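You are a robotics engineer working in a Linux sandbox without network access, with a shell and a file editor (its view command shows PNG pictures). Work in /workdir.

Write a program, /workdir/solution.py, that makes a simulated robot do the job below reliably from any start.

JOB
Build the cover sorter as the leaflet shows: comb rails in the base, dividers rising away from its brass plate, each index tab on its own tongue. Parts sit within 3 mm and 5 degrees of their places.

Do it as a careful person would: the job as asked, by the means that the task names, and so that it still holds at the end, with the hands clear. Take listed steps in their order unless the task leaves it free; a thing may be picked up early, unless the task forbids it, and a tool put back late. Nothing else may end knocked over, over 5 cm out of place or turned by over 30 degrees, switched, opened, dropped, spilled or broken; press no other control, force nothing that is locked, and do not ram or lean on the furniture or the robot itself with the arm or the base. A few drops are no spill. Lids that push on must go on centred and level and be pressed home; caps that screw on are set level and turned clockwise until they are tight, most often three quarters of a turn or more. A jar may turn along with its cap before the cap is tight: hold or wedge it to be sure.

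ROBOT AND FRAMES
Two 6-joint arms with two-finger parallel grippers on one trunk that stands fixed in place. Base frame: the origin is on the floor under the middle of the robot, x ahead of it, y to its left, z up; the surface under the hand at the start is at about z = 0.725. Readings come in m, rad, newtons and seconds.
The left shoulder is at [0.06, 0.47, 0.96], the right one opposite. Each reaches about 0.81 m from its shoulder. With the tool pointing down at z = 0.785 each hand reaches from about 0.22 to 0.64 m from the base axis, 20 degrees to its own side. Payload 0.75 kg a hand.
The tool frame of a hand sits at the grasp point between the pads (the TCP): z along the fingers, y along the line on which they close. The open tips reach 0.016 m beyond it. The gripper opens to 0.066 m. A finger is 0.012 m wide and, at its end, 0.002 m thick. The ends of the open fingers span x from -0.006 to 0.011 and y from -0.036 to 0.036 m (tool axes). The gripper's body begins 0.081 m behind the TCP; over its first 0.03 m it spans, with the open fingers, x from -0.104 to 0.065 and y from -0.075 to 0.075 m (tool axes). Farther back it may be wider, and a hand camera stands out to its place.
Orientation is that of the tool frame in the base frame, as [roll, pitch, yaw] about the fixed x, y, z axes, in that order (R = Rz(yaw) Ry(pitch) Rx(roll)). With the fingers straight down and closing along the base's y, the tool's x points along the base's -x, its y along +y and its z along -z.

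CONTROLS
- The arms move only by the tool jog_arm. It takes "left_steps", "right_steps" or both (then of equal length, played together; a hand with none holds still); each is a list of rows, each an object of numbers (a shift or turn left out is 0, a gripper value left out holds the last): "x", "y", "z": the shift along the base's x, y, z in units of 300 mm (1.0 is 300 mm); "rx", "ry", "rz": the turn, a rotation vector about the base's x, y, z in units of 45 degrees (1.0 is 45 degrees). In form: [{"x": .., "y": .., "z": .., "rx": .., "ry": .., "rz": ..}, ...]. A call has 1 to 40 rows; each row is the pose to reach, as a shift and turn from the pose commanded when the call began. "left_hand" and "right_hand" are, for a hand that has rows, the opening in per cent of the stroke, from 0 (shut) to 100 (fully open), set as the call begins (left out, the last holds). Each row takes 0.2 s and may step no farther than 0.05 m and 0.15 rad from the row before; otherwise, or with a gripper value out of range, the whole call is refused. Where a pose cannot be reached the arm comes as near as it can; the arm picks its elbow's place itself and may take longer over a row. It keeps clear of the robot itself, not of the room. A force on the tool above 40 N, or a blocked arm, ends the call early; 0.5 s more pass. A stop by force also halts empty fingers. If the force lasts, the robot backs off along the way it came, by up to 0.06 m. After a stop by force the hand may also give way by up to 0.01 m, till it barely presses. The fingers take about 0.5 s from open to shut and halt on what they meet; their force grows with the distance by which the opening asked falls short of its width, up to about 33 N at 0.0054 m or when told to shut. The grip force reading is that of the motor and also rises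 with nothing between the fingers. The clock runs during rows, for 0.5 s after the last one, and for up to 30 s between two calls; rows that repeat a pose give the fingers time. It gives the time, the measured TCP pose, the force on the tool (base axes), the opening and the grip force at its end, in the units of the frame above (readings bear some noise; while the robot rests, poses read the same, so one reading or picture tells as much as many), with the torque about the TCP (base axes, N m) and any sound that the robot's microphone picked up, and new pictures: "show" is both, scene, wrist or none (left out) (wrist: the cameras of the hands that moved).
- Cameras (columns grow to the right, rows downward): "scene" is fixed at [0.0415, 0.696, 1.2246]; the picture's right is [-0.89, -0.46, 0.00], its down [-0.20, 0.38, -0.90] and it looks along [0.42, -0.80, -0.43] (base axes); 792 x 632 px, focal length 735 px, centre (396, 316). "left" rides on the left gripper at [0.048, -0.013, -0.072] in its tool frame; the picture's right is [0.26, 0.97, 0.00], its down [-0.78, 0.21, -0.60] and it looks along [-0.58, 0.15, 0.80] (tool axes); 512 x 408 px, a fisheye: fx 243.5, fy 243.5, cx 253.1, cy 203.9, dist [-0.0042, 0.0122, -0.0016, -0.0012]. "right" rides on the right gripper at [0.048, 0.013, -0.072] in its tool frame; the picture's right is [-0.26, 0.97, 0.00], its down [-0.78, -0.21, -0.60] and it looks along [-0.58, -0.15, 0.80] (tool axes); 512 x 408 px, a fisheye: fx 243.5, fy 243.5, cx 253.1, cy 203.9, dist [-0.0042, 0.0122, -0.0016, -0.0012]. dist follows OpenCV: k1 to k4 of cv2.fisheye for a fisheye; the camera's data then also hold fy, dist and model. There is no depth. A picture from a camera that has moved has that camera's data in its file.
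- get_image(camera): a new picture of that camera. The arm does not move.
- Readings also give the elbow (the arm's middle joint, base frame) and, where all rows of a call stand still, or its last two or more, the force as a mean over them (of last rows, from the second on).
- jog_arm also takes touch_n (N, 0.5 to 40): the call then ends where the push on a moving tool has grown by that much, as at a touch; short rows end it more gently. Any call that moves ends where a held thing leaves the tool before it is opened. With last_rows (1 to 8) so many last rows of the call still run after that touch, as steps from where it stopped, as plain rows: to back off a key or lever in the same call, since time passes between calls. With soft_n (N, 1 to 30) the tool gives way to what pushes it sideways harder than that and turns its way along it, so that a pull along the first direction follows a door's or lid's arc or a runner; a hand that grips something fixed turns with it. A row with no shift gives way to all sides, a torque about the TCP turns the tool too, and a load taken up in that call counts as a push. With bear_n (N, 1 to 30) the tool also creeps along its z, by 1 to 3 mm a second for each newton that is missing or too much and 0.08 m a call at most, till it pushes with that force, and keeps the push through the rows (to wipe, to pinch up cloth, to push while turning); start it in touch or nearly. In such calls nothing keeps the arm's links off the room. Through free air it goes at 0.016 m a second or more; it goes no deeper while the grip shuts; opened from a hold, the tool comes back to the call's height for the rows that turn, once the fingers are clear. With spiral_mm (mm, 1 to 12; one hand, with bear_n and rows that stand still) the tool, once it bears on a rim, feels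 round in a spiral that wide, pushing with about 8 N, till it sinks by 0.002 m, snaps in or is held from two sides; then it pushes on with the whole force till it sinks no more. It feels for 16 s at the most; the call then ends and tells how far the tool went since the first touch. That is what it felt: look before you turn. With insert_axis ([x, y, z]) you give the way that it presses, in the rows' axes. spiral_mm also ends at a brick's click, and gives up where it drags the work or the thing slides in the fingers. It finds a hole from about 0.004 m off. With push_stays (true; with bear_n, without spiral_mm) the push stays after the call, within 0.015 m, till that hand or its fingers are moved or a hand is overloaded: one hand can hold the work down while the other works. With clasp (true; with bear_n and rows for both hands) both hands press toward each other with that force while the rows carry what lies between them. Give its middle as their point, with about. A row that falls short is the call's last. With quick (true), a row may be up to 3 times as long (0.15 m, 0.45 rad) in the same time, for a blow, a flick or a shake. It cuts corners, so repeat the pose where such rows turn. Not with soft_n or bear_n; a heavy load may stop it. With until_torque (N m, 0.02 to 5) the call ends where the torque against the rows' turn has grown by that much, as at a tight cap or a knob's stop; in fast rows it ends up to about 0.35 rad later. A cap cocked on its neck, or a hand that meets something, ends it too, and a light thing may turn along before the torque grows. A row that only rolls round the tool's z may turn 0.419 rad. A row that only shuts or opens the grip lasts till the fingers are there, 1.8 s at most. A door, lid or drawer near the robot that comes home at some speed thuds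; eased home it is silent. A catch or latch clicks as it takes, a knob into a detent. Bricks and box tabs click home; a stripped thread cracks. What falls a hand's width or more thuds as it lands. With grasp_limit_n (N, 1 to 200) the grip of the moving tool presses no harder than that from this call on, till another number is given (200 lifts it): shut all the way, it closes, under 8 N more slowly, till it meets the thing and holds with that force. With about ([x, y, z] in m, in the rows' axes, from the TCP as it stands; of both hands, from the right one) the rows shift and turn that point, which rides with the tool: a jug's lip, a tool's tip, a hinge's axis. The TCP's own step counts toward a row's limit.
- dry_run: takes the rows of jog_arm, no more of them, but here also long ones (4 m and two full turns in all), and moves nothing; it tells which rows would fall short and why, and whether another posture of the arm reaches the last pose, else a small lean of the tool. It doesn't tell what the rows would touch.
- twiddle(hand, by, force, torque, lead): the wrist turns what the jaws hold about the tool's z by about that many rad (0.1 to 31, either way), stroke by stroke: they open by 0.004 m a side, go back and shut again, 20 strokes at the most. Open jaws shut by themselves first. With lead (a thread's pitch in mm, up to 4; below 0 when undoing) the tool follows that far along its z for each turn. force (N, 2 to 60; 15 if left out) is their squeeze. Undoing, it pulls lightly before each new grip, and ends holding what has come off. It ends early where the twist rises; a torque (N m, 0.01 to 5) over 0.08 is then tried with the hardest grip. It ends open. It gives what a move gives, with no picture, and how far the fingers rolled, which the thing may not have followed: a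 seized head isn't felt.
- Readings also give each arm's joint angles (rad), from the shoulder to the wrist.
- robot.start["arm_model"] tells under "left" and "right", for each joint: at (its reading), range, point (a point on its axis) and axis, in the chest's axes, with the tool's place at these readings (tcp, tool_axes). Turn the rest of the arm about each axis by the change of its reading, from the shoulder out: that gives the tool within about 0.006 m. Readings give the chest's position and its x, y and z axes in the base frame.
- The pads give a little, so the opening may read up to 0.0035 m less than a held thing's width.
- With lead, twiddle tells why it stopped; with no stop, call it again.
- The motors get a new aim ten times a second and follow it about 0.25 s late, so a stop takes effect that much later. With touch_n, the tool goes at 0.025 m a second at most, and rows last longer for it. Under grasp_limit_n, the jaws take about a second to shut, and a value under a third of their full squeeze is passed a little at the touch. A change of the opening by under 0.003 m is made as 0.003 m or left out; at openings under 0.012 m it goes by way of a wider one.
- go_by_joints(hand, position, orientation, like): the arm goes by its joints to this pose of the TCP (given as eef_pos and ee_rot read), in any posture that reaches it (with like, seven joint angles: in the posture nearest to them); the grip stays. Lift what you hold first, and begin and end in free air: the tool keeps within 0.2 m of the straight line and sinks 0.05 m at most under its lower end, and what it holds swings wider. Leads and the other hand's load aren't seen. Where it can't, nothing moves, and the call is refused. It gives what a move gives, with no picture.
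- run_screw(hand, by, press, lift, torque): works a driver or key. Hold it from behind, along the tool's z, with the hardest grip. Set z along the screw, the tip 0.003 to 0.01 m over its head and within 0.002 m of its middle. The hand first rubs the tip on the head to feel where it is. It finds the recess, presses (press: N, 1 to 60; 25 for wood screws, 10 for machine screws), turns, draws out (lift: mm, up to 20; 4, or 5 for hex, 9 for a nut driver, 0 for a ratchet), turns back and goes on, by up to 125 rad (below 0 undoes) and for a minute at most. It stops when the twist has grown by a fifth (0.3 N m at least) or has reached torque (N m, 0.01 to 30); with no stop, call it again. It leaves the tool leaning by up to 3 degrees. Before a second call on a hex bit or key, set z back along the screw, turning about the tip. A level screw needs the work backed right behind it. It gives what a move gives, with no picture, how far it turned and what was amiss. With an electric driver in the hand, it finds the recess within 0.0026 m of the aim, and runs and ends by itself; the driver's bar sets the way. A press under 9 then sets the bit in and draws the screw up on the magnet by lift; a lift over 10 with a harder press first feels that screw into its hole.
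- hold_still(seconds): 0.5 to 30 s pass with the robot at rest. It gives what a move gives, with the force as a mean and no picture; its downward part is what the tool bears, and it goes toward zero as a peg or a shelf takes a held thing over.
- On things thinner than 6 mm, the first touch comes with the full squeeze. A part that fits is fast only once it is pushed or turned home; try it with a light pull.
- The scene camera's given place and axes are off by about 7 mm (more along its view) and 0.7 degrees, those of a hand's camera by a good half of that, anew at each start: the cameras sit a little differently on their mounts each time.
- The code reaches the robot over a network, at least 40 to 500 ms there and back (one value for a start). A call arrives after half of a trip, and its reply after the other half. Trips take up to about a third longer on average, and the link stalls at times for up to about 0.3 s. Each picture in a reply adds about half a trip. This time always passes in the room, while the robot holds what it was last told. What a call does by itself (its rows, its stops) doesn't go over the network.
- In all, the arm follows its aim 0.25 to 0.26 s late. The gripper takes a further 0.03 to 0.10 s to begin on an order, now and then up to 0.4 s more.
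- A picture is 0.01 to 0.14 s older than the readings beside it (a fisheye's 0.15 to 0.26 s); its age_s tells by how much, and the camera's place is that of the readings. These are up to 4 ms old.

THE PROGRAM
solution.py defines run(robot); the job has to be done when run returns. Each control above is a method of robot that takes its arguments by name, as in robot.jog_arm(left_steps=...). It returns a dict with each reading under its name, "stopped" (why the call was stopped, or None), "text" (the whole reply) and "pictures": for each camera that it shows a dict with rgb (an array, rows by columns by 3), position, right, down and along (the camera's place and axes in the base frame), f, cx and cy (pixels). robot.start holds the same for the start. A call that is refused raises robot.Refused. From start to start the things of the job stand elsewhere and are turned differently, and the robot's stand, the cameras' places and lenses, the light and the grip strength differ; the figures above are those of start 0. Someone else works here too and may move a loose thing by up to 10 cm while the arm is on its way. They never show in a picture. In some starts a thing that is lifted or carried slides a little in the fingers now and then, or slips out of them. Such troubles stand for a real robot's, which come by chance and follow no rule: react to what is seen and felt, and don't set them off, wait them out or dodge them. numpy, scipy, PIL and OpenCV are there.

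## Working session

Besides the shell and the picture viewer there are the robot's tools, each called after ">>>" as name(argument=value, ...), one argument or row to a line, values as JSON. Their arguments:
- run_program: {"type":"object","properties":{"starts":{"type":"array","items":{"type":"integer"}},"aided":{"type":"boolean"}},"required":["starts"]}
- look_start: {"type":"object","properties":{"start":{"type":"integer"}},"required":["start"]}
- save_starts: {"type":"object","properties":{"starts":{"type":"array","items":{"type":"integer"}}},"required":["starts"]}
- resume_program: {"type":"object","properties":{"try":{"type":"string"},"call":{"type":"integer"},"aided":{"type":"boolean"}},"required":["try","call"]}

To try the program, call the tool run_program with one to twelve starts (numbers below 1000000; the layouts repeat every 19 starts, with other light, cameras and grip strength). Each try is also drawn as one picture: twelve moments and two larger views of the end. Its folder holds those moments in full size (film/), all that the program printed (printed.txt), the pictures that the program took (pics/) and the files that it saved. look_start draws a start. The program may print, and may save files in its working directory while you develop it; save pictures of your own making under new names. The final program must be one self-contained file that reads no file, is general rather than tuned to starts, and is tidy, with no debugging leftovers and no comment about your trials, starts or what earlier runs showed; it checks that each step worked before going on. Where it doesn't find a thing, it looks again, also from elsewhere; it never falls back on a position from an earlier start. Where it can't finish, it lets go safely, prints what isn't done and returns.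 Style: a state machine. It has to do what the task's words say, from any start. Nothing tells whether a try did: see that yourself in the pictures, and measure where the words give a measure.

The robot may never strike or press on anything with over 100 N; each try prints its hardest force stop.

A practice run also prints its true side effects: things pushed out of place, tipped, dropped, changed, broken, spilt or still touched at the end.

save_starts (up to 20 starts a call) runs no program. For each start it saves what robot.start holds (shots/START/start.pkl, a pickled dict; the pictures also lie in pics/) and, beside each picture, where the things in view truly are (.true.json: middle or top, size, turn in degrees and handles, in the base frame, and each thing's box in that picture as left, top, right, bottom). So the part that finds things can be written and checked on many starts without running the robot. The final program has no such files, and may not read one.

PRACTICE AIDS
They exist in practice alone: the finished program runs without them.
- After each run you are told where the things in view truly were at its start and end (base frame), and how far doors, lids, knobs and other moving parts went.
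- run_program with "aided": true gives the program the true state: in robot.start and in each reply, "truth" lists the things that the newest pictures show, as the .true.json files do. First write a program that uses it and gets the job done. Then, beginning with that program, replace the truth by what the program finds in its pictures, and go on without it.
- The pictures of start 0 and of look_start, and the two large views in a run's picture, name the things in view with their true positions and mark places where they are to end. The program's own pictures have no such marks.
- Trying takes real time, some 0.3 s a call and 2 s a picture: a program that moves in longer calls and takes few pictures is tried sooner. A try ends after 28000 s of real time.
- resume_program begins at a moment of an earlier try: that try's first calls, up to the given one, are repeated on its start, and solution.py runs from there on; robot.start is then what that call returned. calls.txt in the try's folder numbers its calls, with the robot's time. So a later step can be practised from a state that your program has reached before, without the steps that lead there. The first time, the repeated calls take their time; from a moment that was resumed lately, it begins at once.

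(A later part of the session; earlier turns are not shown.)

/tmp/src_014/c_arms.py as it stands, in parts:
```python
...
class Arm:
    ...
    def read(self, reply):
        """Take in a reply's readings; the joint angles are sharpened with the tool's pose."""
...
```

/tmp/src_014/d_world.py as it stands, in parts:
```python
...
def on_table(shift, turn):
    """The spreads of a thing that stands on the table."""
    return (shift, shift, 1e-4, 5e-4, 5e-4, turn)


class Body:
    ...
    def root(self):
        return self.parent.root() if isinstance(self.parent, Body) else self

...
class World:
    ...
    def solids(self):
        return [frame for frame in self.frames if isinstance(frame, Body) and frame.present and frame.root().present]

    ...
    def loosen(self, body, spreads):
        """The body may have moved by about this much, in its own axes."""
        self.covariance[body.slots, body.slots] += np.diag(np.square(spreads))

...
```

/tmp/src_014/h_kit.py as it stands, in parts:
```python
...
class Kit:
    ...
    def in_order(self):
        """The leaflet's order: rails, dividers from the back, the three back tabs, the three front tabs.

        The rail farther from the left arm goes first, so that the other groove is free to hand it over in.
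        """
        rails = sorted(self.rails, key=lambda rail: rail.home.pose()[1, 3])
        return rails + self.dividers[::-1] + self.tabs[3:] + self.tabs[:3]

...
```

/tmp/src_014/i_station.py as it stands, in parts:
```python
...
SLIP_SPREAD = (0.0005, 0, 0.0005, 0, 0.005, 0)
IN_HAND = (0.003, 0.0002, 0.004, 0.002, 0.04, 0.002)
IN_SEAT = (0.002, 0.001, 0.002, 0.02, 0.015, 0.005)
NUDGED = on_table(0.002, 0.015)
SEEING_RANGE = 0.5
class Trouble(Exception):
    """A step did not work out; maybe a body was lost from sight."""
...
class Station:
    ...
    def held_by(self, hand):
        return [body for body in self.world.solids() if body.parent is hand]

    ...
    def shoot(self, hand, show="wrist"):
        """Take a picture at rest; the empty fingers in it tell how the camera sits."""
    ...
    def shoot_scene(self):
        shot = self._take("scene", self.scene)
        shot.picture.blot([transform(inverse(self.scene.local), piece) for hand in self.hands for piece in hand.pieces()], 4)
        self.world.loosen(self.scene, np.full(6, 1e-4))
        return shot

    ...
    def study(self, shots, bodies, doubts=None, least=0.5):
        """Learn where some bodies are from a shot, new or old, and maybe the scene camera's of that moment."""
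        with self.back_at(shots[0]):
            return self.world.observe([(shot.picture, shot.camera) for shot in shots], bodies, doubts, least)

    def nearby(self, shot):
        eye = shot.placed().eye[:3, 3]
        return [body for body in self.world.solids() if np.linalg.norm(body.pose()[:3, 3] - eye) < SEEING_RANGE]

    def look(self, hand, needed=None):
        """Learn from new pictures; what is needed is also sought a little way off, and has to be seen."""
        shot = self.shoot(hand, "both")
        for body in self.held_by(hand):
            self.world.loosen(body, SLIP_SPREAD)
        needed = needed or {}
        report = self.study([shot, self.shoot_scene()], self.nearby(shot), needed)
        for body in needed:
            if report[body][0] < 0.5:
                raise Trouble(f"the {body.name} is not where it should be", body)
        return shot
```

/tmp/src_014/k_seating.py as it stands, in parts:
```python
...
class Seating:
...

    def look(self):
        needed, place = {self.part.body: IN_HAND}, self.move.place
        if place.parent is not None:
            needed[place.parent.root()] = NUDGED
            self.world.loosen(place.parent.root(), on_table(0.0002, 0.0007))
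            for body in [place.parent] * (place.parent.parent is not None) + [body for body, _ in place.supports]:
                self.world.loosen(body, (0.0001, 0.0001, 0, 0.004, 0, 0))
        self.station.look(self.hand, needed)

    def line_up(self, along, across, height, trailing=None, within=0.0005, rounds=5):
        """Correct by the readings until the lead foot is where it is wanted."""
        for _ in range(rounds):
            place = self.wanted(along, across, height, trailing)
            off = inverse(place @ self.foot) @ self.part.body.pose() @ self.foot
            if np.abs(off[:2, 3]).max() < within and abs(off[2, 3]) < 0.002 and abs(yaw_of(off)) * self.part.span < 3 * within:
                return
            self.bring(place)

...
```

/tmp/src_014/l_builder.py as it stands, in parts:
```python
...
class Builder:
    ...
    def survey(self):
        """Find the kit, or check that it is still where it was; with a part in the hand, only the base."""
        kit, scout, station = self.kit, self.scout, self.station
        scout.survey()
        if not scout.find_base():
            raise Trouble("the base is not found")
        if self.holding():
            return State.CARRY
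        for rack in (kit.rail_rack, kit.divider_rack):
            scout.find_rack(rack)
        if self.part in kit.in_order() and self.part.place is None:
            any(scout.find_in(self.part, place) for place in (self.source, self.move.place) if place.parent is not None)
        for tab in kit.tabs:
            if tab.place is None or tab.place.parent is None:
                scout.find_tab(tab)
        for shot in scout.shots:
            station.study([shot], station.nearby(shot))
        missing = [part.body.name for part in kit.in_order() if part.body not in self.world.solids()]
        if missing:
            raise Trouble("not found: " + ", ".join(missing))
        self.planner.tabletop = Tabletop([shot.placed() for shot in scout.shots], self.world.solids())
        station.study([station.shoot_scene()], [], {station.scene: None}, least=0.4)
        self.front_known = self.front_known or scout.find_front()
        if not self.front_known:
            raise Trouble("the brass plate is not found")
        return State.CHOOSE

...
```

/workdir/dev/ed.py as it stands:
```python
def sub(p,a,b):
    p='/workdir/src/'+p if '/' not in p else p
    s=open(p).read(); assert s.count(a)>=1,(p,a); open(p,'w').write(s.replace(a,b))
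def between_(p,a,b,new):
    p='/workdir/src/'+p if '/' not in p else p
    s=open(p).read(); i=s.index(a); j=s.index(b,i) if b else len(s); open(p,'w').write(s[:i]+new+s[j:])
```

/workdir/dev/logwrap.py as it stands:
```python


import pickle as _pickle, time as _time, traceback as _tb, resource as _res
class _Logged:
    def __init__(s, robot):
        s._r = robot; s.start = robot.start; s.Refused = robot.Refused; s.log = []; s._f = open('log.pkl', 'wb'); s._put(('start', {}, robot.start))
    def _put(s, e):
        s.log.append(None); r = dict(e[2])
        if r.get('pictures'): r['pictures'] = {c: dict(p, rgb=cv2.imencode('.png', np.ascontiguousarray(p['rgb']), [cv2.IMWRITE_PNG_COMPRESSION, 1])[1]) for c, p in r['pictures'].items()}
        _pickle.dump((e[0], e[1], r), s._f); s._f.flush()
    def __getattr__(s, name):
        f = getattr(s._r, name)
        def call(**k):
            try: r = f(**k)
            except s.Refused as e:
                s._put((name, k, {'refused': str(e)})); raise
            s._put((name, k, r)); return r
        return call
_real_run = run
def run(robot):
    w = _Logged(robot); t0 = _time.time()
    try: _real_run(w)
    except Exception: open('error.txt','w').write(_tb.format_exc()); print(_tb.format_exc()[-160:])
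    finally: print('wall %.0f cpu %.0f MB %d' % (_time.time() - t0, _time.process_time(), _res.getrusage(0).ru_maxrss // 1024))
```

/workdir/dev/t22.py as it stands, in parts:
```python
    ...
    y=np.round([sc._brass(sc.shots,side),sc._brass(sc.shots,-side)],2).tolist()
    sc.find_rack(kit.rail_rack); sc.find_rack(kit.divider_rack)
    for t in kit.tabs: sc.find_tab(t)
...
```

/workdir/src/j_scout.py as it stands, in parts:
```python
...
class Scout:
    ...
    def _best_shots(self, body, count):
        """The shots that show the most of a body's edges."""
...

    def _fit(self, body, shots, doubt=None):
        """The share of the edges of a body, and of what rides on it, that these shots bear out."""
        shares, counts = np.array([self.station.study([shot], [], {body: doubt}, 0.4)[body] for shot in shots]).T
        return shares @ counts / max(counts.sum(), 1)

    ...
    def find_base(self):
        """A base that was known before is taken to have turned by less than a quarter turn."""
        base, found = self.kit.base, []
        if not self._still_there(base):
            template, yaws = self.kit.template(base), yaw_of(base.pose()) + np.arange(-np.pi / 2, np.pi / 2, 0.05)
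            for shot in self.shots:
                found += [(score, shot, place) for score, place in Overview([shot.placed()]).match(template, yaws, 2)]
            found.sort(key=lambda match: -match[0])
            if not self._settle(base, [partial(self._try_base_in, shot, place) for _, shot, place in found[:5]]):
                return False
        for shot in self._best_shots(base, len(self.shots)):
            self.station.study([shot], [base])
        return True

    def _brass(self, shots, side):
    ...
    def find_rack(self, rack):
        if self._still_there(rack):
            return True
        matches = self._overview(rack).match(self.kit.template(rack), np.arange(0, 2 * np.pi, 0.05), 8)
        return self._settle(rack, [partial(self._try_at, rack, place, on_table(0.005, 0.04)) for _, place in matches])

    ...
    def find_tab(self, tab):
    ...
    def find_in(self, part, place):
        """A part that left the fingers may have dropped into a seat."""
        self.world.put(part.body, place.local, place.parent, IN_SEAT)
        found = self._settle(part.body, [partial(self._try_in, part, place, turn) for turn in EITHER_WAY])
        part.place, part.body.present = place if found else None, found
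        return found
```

```bash
cd /workdir && export OMP_NUM_THREADS=1 && python - <<'E'
exec(open('dev/ed.py').read())
between_('i_station.py','    def look(self, hand',None,'''    def look(self, hand, needed=None, doubts=None):
        """Learn from new pictures. What is needed or in doubt is also sought a little way off; the first has to be seen."""
        shot, needed = self.shoot(hand, "both"), needed or {}
        for body in self.held_by(hand):
            self.world.loosen(body, SLIP_SPREAD)
        report = self.study([shot, self.shoot_scene()], self.nearby(shot), {**(doubts or {}), **needed})
        for body in needed:
            if report[body][0] < (0.3 if body.parent is hand else 0.5):
                raise Trouble(f"the {body.name} is not where it should be", body)
        return shot
''')
between_('k_seating.py','    def look(self):','    def line_up(','''    def look(self):
        """The part may have slid in the fingers, and what it goes into may have been nudged."""
        needed, doubts, place = {self.part.body: IN_HAND}, {}, self.move.place
        if place.parent is not None:
            needed[place.parent.root()] = NUDGED
            self.world.loosen(place.parent.root(), on_table(0.0002, 0.0007))
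            for body in [place.parent] * (place.parent.parent is not None) + [body for body, _ in place.supports]:
                self.world.loosen(body, (0.0001, 0.0001, 0, 0.004, 0, 0))
                doubts[body] = LEANING
        self.station.look(self.hand, needed, doubts)

''')
sub('i_station.py','NUDGED =','LEANING = (0.0005, 0.0003, 0.0005, 0.02, 0.002, 0.002)\nNUDGED =')
between_('l_builder.py','        for rack in (kit.rail_rack','        if missing:','''        for rack in (kit.rail_rack, kit.divider_rack):
            scout.find_rack(rack)
            scout.review([rack])
        if self.part in kit.in_order() and self.part.place is None:
            any(scout.find_in(self.part, place) for place in (self.source, self.move.place) if place.parent is not None)
        sought = [tab for tab in kit.tabs if tab.place is None or tab.place.parent is None]
        for _ in range(2):
            sought = [tab for tab in sought if not scout.find_tab(tab)]
            scout.review(self.world.solids())
        missing = [part.body.name for part in kit.in_order() if part.body not in self.world.solids()]
''')
sub('j_scout.py','''        for shot in self._best_shots(base, len(self.shots)):
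            self.station.study([shot], [base])
        return True
''','''        self.review([base])
        return True
''')
sub('j_scout.py','''    def _fit(self, body, shots''','''    def review(self, bodies):
        """What has been found tells more exactly from where each picture was taken."""
        for shot in self._best_shots(bodies[0], len(self.shots)):
            self.station.study([shot], [body for body in self.station.nearby(shot) if body.root() in bodies])

    def _fit(self, body, shots''')
E
grep -n "_still_there" src/j_scout.py; sed -i 's/sc.find_rack(kit.rail_rack); sc.find_rack(kit.divider_rack)/[(sc.find_rack(r),sc.review([r])) for r in(kit.rail_rack,kit.divider_rack)]/' dev/t22.py; (python dev/t22.py 0 2 start37 start85 start31 start19 > /tmp/o0 2>&1 & python dev/t22.py 1 2 start37 start85 start31 start19 > /tmp/o1 2>&1; wait); cat /tmp/o0 /tmp/o1 | cut -c1-150
```

```text
56:    def _still_there(self, body):
86:        if not self._still_there(base):
138:        if self._still_there(rack):
159:        if self._still_there(tab.body):
014 19 36s ba96@0 ra85@0 di93@0 re85@0 or74@0 ye85@0 gr86@0 bl80@0 pu80@0 brass [3.62, 0.0] 
019 37 35s ba89@0 ra81@0 di89@0 re79@0 or0@0 ye85@0 gr68@0 bl72@0 pu86@0 brass [5.46, 0.0] {'base': [7.0, 1.0], 'rail': [10.0, 1.0], 'red': [12.0, 1.0
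337
014 31 37s ba94@0 ra92@0 di95@0 re80@0 or83@0 ye79@0 gr74@0 bl87@0 pu88@0 brass [6.88, 0.0] 
019 85 34s ba95@0 ra80@0 di90@0 re83@0 or86@0 ye0@0 gr72@0 bl82@0 pu82@0 brass [9.21, 0.0] {'yellow': None}
336
```

```bash
cd /workdir && ls && wc -l src/*.py && cat build.sh
```

```text
build.sh
dev
packs
pics
runs
shots
solution.py
src
start0
   225 src/a_geometry.py
   154 src/b_pictures.py
   172 src/c_arms.py
   374 src/d_world.py
   105 src/e_motion.py
   150 src/f_finding.py
   237 src/g_planning.py
   152 src/h_kit.py
   149 src/i_station.py
   176 src/j_scout.py
   112 src/k_seating.py
   249 src/l_builder.py
  2255 total
#!/bin/bash
# usage: build.sh [experiment files...]  (with logging wrapper) | build.sh final
cd /workdir
if [ "$1" = final ]; then cat src/*.py > solution.py; else cat src/*.py "$@" dev/logwrap.py > solution.py; fi
python -c "compile(open('solution.py').read(),'solution.py','exec')"
```

```bash
cd /workdir && cat src/a_geometry.py src/b_pictures.py
```

```text
from collections import Counter
from contextlib import contextmanager
from enum import Enum, auto
from functools import partial
from itertools import product

import cv2
import numpy as np
from scipy.spatial import cKDTree
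from scipy.spatial.transform import Rotation

# --------------------------------------------------------------------------------------
# The kit (metres). A part's frame stands at the middle of its foot, x along it, z up.
# The base's x points to the right and its y away from the brass plate.
# --------------------------------------------------------------------------------------
TABLE_Z = 0.725
BASE_SIZE = (0.210, 0.220, 0.020)
GROOVE_X, GROOVE_WIDTH, GROOVE_LENGTH, GROOVE_DEPTH = 0.088, 0.007, 0.197, 0.008
RAIL_SIZE = (0.196, 0.006, 0.048)
SLOT_PITCH, SLOT_WIDTH, SLOT_DEPTH = 0.028, 0.006, 0.020
DIVIDER_LENGTH, DIVIDER_THICKNESS, NOTCH_WIDTH = 0.204, 0.005, 0.007
DIVIDER_HEIGHTS = tuple(0.056 + 0.011 * k for k in range(7))
TONGUE_X = (None, -0.070, -0.042, -0.014, 0.014, 0.042, 0.070)
TONGUE_WIDTH, TONGUE_HEIGHT = 0.016, 0.010
TAB_SIZE = (0.032, 0.012, 0.026)
TAB_COLOURS = (None, "red", "orange", "yellow", "green", "blue", "purple")
RACK_FLOOR = 0.010
RAIL_RACK_SIZE, RAIL_RACK_PITCH = (0.150, 0.084, 0.022), 0.044
DIVIDER_RACK_SIZE, DIVIDER_RACK_PITCH = (0.130, 0.268, 0.024), 0.038
RACK_ORDER = (1, 0, 4, 2, 6, 3, 5)

EX, EY, EZ = np.eye(3)


# --------------------------------------------------------------------------------------
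# Poses
# --------------------------------------------------------------------------------------
def rotation(vector):
    """The rotation matrix of a rotation vector."""
    return cv2.Rodrigues(np.asarray(vector, float))[0]


def rotation_vector(matrix):
    return Rotation.from_matrix(matrix[:3, :3]).as_rotvec()


def pose(position=(0, 0, 0), turn=None):
    """A 4 x 4 pose from a position and a rotation matrix."""
    matrix = np.eye(4)
    matrix[:3, 3] = position
    if turn is not None:
        matrix[:3, :3] = turn
    return matrix


def upright(x, y, z, yaw=0.0):
    return pose((x, y, z), rotation(EZ * yaw))


def nudge(change):
    """The pose of a small shift and rotation vector."""
    return pose(change[:3], rotation(change[3:]))


def inverse(matrix):
    return pose(-matrix[:3, :3].T @ matrix[:3, 3], matrix[:3, :3].T)


def transform(matrix, points):
    return np.asarray(points, float) @ matrix[:3, :3].T + matrix[:3, 3]


def transform_by_each(matrices, points):
    return points @ np.swapaxes(matrices[:, :3, :3], 1, 2) + matrices[:, None, :3, 3]


def yaw_of(matrix):
    return np.arctan2(matrix[1, 0], matrix[0, 0])


def wrap(angle, period=2 * np.pi):
    return (angle + period / 2) % period - period / 2


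def turn_between(a, b):
    return np.arccos(np.clip((np.trace(a[:3, :3].T @ b[:3, :3]) - 1) / 2, -1, 1))


def between(start, end, longest_shift, longest_turn):
    """Evenly spaced poses on the straight way from one pose to another, without the first."""
    shift, turn = end[:3, 3] - start[:3, 3], rotation_vector(end[:3, :3] @ start[:3, :3].T)
    count = 1 + int(max(np.linalg.norm(shift) / longest_shift, np.linalg.norm(turn) / longest_turn))
    return [pose(start[:3, 3] + shift * part, rotation(turn * part) @ start[:3, :3])
            for part in np.arange(1, count + 1) / count]


def frame_twists(matrix):
    """Columns: the world twists of shifts along and turns about a frame's own axes."""
    axes = matrix[:3, :3]
    return np.block([[axes, np.cross(matrix[:3, 3], axes.T).T], [np.zeros((3, 3)), axes]])


# --------------------------------------------------------------------------------------
# Shapes: points on the edges, to match with pictures, and boxes, to know what hides what
# --------------------------------------------------------------------------------------
class Shape:
    def __init__(self):
        self.rows = []
        self.boxes = []

    def add_edge(self, start, end, normal_a, normal_b):
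        """Points 1 mm apart; 'stride' is the spacing at which a point is still used."""
        start, end = np.array(start, float), np.array(end, float)
        length = np.linalg.norm(end - start)
        count = max(1, int(length / 0.001) - 1)
        for index in range(count):
            away = abs(index - count // 2)
            stride = 0.001 * (away & -away) if away else length
            point = start + (end - start) * (index + 1) / (count + 1)
            self.rows.append(np.r_[point, (end - start) / length, normal_a, normal_b, stride])

    def add_solid(self, low, high):
        self.boxes.append((low, high))

    def add_block(self, size):
        low, high = np.multiply(size, (-0.5, -0.5, 0)), np.multiply(size, (0.5, 0.5, 1))
        self.add_solid(low, high)
        self.add_outline([(low[0], 0), (high[0], 0), (high[0], high[2]), (low[0], high[2])], size[1])

    def add_outline(self, corners, thickness):
        """The edges of a plate whose outline runs anticlockwise in x and z."""
        corners = np.array([(x, 0, z) for x, z in corners])
        sides = np.roll(corners, -1, axis=0) - corners
        normals = np.cross(EY, sides / np.linalg.norm(sides, axis=1, keepdims=True))
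        half = EY * thickness / 2
        for k, (corner, side, normal) in enumerate(zip(corners, sides, normals)):
            self.add_edge(corner + half, corner + side + half, normal, EY)
            self.add_edge(corner - half, corner + side - half, normal, -EY)
            if normals[k - 1] @ side < 0:
                self.add_edge(corner - half, corner + half, normals[k - 1], normal)

    def finish(self):
        rows = np.array(self.rows).reshape(-1, 13)
        self.points, self.directions = rows[:, 0:3], rows[:, 3:6]
        self.normals_a, self.normals_b, self.strides = rows[:, 6:9], rows[:, 9:12], rows[:, 12]
        self.boxes = np.array(self.boxes, float).reshape(-1, 2, 3)
        corners = np.r_[self.points, self.boxes.reshape(-1, 3)]
        self.bounds = np.array([corners.min(axis=0), corners.max(axis=0)])
        return self

    def face_points(self):
        """Points spread over the faces of the bounding box, and the faces' normals."""
        grid = np.array([point for point in product((-1, -0.55, 0, 0.55, 1), repeat=3) if np.sum(np.abs(point) == 1) == 1])
        return self.bounds.mean(axis=0) + grid * np.ptp(self.bounds, axis=0) / 2, np.trunc(grid)

    def hides(self, eye, points):
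        """Which of the points lie behind one of the boxes (all in the shape's frame)."""
        rays = points - eye
        rays = np.where(np.abs(rays) < 1e-9, 1e-9, rays)[:, None]
        hidden = np.ones(len(points), bool)
        for boxes in (self.bounds[None], self.boxes):
            near, far = (boxes[:, 0] + 2e-4 - eye) / rays[hidden], (boxes[:, 1] - 2e-4 - eye) / rays[hidden]
            enter, leave = np.minimum(near, far).max(axis=2), np.maximum(near, far).min(axis=2)
            hidden[hidden] = ((enter < leave) & (enter < 1) & (leave > 0)).any(axis=1)
        return hidden

    def distance(self, points, within):
        """How far outside the boxes the points lie, as far as that is less than 'within'."""
        distance = np.full(points.shape[:-1], within)
        near = ((points > self.bounds[0] - within) & (points < self.bounds[1] + within)).all(axis=-1)
        outside = np.abs(points[near][:, None] - self.boxes.mean(axis=1)) - np.ptp(self.boxes, axis=1) / 2
        apart = np.linalg.norm(np.maximum(outside, 0), axis=2) + np.minimum(outside.max(axis=2), 0)
        distance[near] = np.minimum(within, apart.min(axis=1))
        return distance


def block_shape(size):
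    shape = Shape()
    shape.add_block(size)
    return shape.finish()


def base_shape():
    shape = Shape()
    shape.add_block(BASE_SIZE)
    across, along = EX * GROOVE_WIDTH / 2, EY * GROOVE_LENGTH / 2
    for x in (-GROOVE_X, GROOVE_X):
        middle = np.array([x, 0, BASE_SIZE[2]])
        for sign in (-1, 1):
            shape.add_edge(middle + sign * across - along, middle + sign * across + along, EZ, -sign * EX)
            shape.add_edge(middle + sign * along - across, middle + sign * along + across, EZ, -sign * EY)
    return shape.finish()


def rail_shape():
    shape = Shape()
    end, half, top = RAIL_SIZE[0] / 2, RAIL_SIZE[1] / 2, RAIL_SIZE[2]
    floor = top - SLOT_DEPTH
    corners, tooth_end = [(-end, 0), (end, 0), (end, top)], end
    for k in range(3, -4, -1):
        right, left = k * SLOT_PITCH + SLOT_WIDTH / 2, k * SLOT_PITCH - SLOT_WIDTH / 2
        corners += [(right, top), (right, floor), (left, floor), (left, top)]
        shape.add_solid((right, -half, 0), (tooth_end, half, top))
        tooth_end = left
    shape.add_solid((-end, -half, 0), (tooth_end, half, top))
    shape.add_solid((-end, -half, 0), (end, half, floor))
    shape.add_outline(corners + [(-end, top)], RAIL_SIZE[1])
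    return shape.finish()


def divider_shape(rank):
    shape = Shape()
    end, half, top = DIVIDER_LENGTH / 2, DIVIDER_THICKNESS / 2, DIVIDER_HEIGHTS[rank]
    inner, outer = GROOVE_X - NOTCH_WIDTH / 2, GROOVE_X + NOTCH_WIDTH / 2
    corners = [(-end, 0), (-outer, 0), (-outer, SLOT_DEPTH), (-inner, SLOT_DEPTH), (-inner, 0),
               (inner, 0), (inner, SLOT_DEPTH), (outer, SLOT_DEPTH), (outer, 0), (end, 0), (end, top)]
    for left, right, foot in ((-end, end, SLOT_DEPTH), (-end, -outer, 0), (-inner, inner, 0), (outer, end, 0)):
        shape.add_solid((left, -half, foot), (right, half, top))
    if TONGUE_X[rank] is not None:
        left, right = TONGUE_X[rank] - TONGUE_WIDTH / 2, TONGUE_X[rank] + TONGUE_WIDTH / 2
        tip = top + TONGUE_HEIGHT
        corners += [(right, top), (right, tip), (left, tip), (left, top)]
        shape.add_solid((left, -half, SLOT_DEPTH), (right, half, tip))
    shape.add_outline(corners + [(-end, top)], DIVIDER_THICKNESS)
    return shape.finish()


# --------------------------------------------------------------------------------------
# Pictures
# --------------------------------------------------------------------------------------
# Each colour runs from a pale to a deep tint: log(red / green) and log(blue / green), less the table's.
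# Where a picture glares, it runs from white instead.
TINTS = {
    "red": ((0.70, 0.05), (1.25, 0.00)), "orange": ((0.52, -0.38), (0.72, -0.85)),
    "yellow": ((0.18, -0.38), (0.33, -1.20)), "green": ((-0.22, -0.17), (-0.48, -0.33)),
    "blue": ((-0.10, 0.40), (-0.32, 0.58)), "purple": ((0.28, 0.38), (0.53, 0.68)),
    "table": ((-0.02, 0.00), (0.03, 0.01)), "walnut": ((0.24, 0.12), (0.52, -0.14)),
    "cherry": ((0.45, -0.06), (0.68, -0.32)), "plywood": ((0.16, 0.04), (0.38, -0.28)),
}
GLARE = 240


class Picture:
    """One picture with its lens and the maps that the matching works on."""

    DIRECTIONS = 8

    def __init__(self, data):
        self.rgb = np.ascontiguousarray(data["rgb"])
        self.focal = np.array([data["f"], data.get("fy", data["f"])])
        self.centre = np.array([data["cx"], data["cy"]])
        self.distortion = np.array(data["dist"]) if "dist" in data else None
        axes = np.array([data["right"], data["down"], data["along"]]).T
        self.given_pose = pose(data["position"], Rotation.from_matrix(axes).as_matrix())
        self.height, self.width = self.rgb.shape[:2]
        self.smooth = cv2.GaussianBlur(self.rgb.astype(np.float32), (0, 0), 0.6)
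        red, green, blue = cv2.split(self.smooth)
        self.features = cv2.merge([(red + green + blue) / 3, 1.6 * (red - green), 0.8 * (green - blue)])
        self.usable = np.zeros((self.height, self.width), np.uint8)
        self.usable[3:-3, 3:-3] = 1
        if self.distortion is not None:
            rows, columns = np.ogrid[:self.height, :self.width]
            self.usable[np.hypot(columns - self.centre[0], rows - self.centre[1]) > 1.03 * self.focal[0]] = 0
        self.spread = 1.5 if self.distortion is None else 0.9
        self.eye = self.given_pose
        self._distances = self._tints = self._white = None

    def blot(self, pieces, margin):
        """Leave out what lies within a margin (pixels) of some convex pieces, given in the camera's frame."""
        covered = np.zeros_like(self.usable)
        for corners in pieces:
            if self.distortion is None:
                corners = np.maximum(corners, (-np.inf, -np.inf, 0.03))
            cv2.fillConvexPoly(covered, np.rint(cv2.convexHull(self.project(corners).astype(np.float32))).astype(np.int32), 1)
        self.usable[cv2.dilate(covered, np.ones((2 * margin + 1,) * 2, np.uint8)) > 0] = 0

    def tints(self):
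        if self._tints is None:
            logs = np.log(self.smooth + 8)
            tints = logs[..., ::2] - logs[..., 1:2]
            greenish = tints[(self.usable > 0) & (tints.max(axis=2) < -0.02) & (self.smooth[..., 1] < GLARE)]
            self._white = -np.median(greenish, axis=0) if len(greenish) > 3000 else np.full(2, 0.14, np.float32)
            self._tints = tints + self._white
        return self._tints

    def likeness(self, colour, pixels):
        """How well (0 to 1) the pixels fit a colour; sheer white fits any colour a little."""
        tints, (pale, deep) = self.lookup(self.tints(), pixels), np.array(TINTS[colour], np.float32)
        glares = self.lookup(self.smooth, pixels).max(axis=-1) > GLARE
        pale = np.where(glares[..., None], self._white, pale)
        off, span = tints - pale, deep - pale
        depth = np.clip((off * span).sum(axis=-1) / (span * span).sum(axis=-1), 0, 1)
        fit = np.exp(-((off - depth[..., None] * span) ** 2).sum(axis=-1) / (2 * 0.08 ** 2))
        return fit * np.where(glares, np.minimum(1, 0.2 + 2.5 * depth), 1)

    def view(self, points, hiders=()):
        """The pixels of points in the room, and which of them can be seen."""
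        pixels = self.project(transform(inverse(self.eye), points))
        seen = self.lookup(self.usable, pixels) > 0
        for hider in hiders:
            into = inverse(hider.pose())
            seen[seen] = ~hider.shape.hides(transform(into, self.eye[:3, 3]), transform(into, points[seen]))
        return pixels, seen

    def _bend(self, angle):
        return np.polyval(np.r_[self.distortion[::-1], 1], angle * angle)

    def project(self, points):
        """Pixels of points given in the camera's frame."""
        if self.distortion is None:
            scale = 1 / np.maximum(points[..., 2], 1e-4)
        else:
            radius = np.hypot(points[..., 0], points[..., 1]) + 1e-12
            angle = np.minimum(np.arctan2(radius, points[..., 2]), 1.6)
            scale = angle * self._bend(angle) / radius
        return self.centre + self.focal * points[..., :2] * scale[..., None]

    def rays(self, pixels):
        """Directions, in the camera's frame, in which pixels look."""
        flat = (np.asarray(pixels, float) - self.centre) / self.focal
        radius = np.linalg.norm(flat, axis=-1, keepdims=True) + 1e-12
        angle = np.arctan(radius)
        if self.distortion is not None:
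            for _ in range(6):
                angle = radius / self._bend(angle)
        return np.concatenate([flat / radius * np.sin(angle), np.cos(angle)], axis=-1)

    def lookup(self, image, pixels):
        """The nearest pixel's value; the picture's border stands for what lies outside."""
        columns = np.clip(np.rint(pixels[..., 0]).astype(int), 0, self.width - 1)
        rows = np.clip(np.rint(pixels[..., 1]).astype(int), 0, self.height - 1)
        return image[rows, columns]

    @staticmethod
    def sample(image, pixels):
        pixels = pixels.astype(np.float32)
        return cv2.remap(image, pixels[..., 0], pixels[..., 1], cv2.INTER_LINEAR, borderMode=cv2.BORDER_REPLICATE)

    def edge_distances(self):
        """For each direction of an edge's normal, the distance to the nearest such edge."""
        if self._distances is None:
            gx = cv2.Sobel(self.features, cv2.CV_32F, 1, 0, scale=1 / 8)
            gy = cv2.Sobel(self.features, cv2.CV_32F, 0, 1, scale=1 / 8)
            xx, xy, yy = (cv2.GaussianBlur((a * b).sum(axis=2), (0, 0), 0.7) for a, b in ((gx, gx), (gx, gy), (gy, gy)))
            angle = 0.5 * np.arctan2(2 * xy, xx - yy)
            normal = np.dstack([np.cos(angle), np.sin(angle)])
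            slope = np.linalg.norm(gx * normal[..., :1] + gy * normal[..., 1:], axis=2)
            grid = np.dstack(np.meshgrid(np.arange(self.width), np.arange(self.height)))
            crest = (slope >= self.sample(slope, grid + normal)) & (slope >= self.sample(slope, grid - normal))
            crest &= (slope > 0.035 * (self.features[..., 0] + 40)) & (self.usable > 0)
            step = np.pi / self.DIRECTIONS
            self._distances = np.array([
                cv2.distanceTransform((~(crest & (np.abs(wrap(angle - k * step, np.pi)) < step))).astype(np.uint8),
                                      cv2.DIST_L2, 3) for k in range(self.DIRECTIONS)], np.float16)
        return self._distances

    def edge_distance(self, pixels, normals):
        """How far each pixel is from an edge with such a normal."""
        turn = np.arctan2(normals[..., 1], normals[..., 0])
        direction = np.rint(turn * self.DIRECTIONS / np.pi).astype(int) % self.DIRECTIONS
        columns = np.clip(np.rint(pixels[..., 0]).astype(int), 0, self.width - 1)
        rows = np.clip(np.rint(pixels[..., 1]).astype(int), 0, self.height - 1)
        return self.edge_distances()[direction, rows, columns].astype(np.float32)

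    def find_edges(self, pixels, normals, reach):
        """Along each normal, the offset of the likeliest edge and how clear it is (0 to 1)."""
        offsets = np.arange(-reach - 1, reach + 1.01, 0.5)
        line = pixels[:, None] + offsets[None, :, None] * normals[:, None]
        aside = normals[:, None, ::-1] * (-1, 1)
        profile = sum(self.sample(self.features, line + k * aside) for k in (-1, 0, 1)) / 3
        slope = np.linalg.norm(profile[:, 2:] - profile[:, :-2], axis=2)
        before, middle, after = slope[:, :-2], slope[:, 1:-1], slope[:, 2:]
        contrast = middle / (profile[:, 2:-2, 0] + 40)
        offsets = offsets[2:-2]
        score = ((middle >= before) & (middle > after)) * np.minimum(contrast, 0.15) * np.exp(-(offsets / reach) ** 2)
        best = (np.arange(len(pixels)), score.argmax(axis=1))
        curvature = np.minimum(before[best] - 2 * middle[best] + after[best], -1e-6)
        offset = offsets[best[1]] + np.clip(0.25 * (before[best] - after[best]) / curvature, -0.3, 0.3)
        return offset, (score[best] > 0) * np.clip((contrast[best] - 0.02) / 0.05, 0, 1)
```

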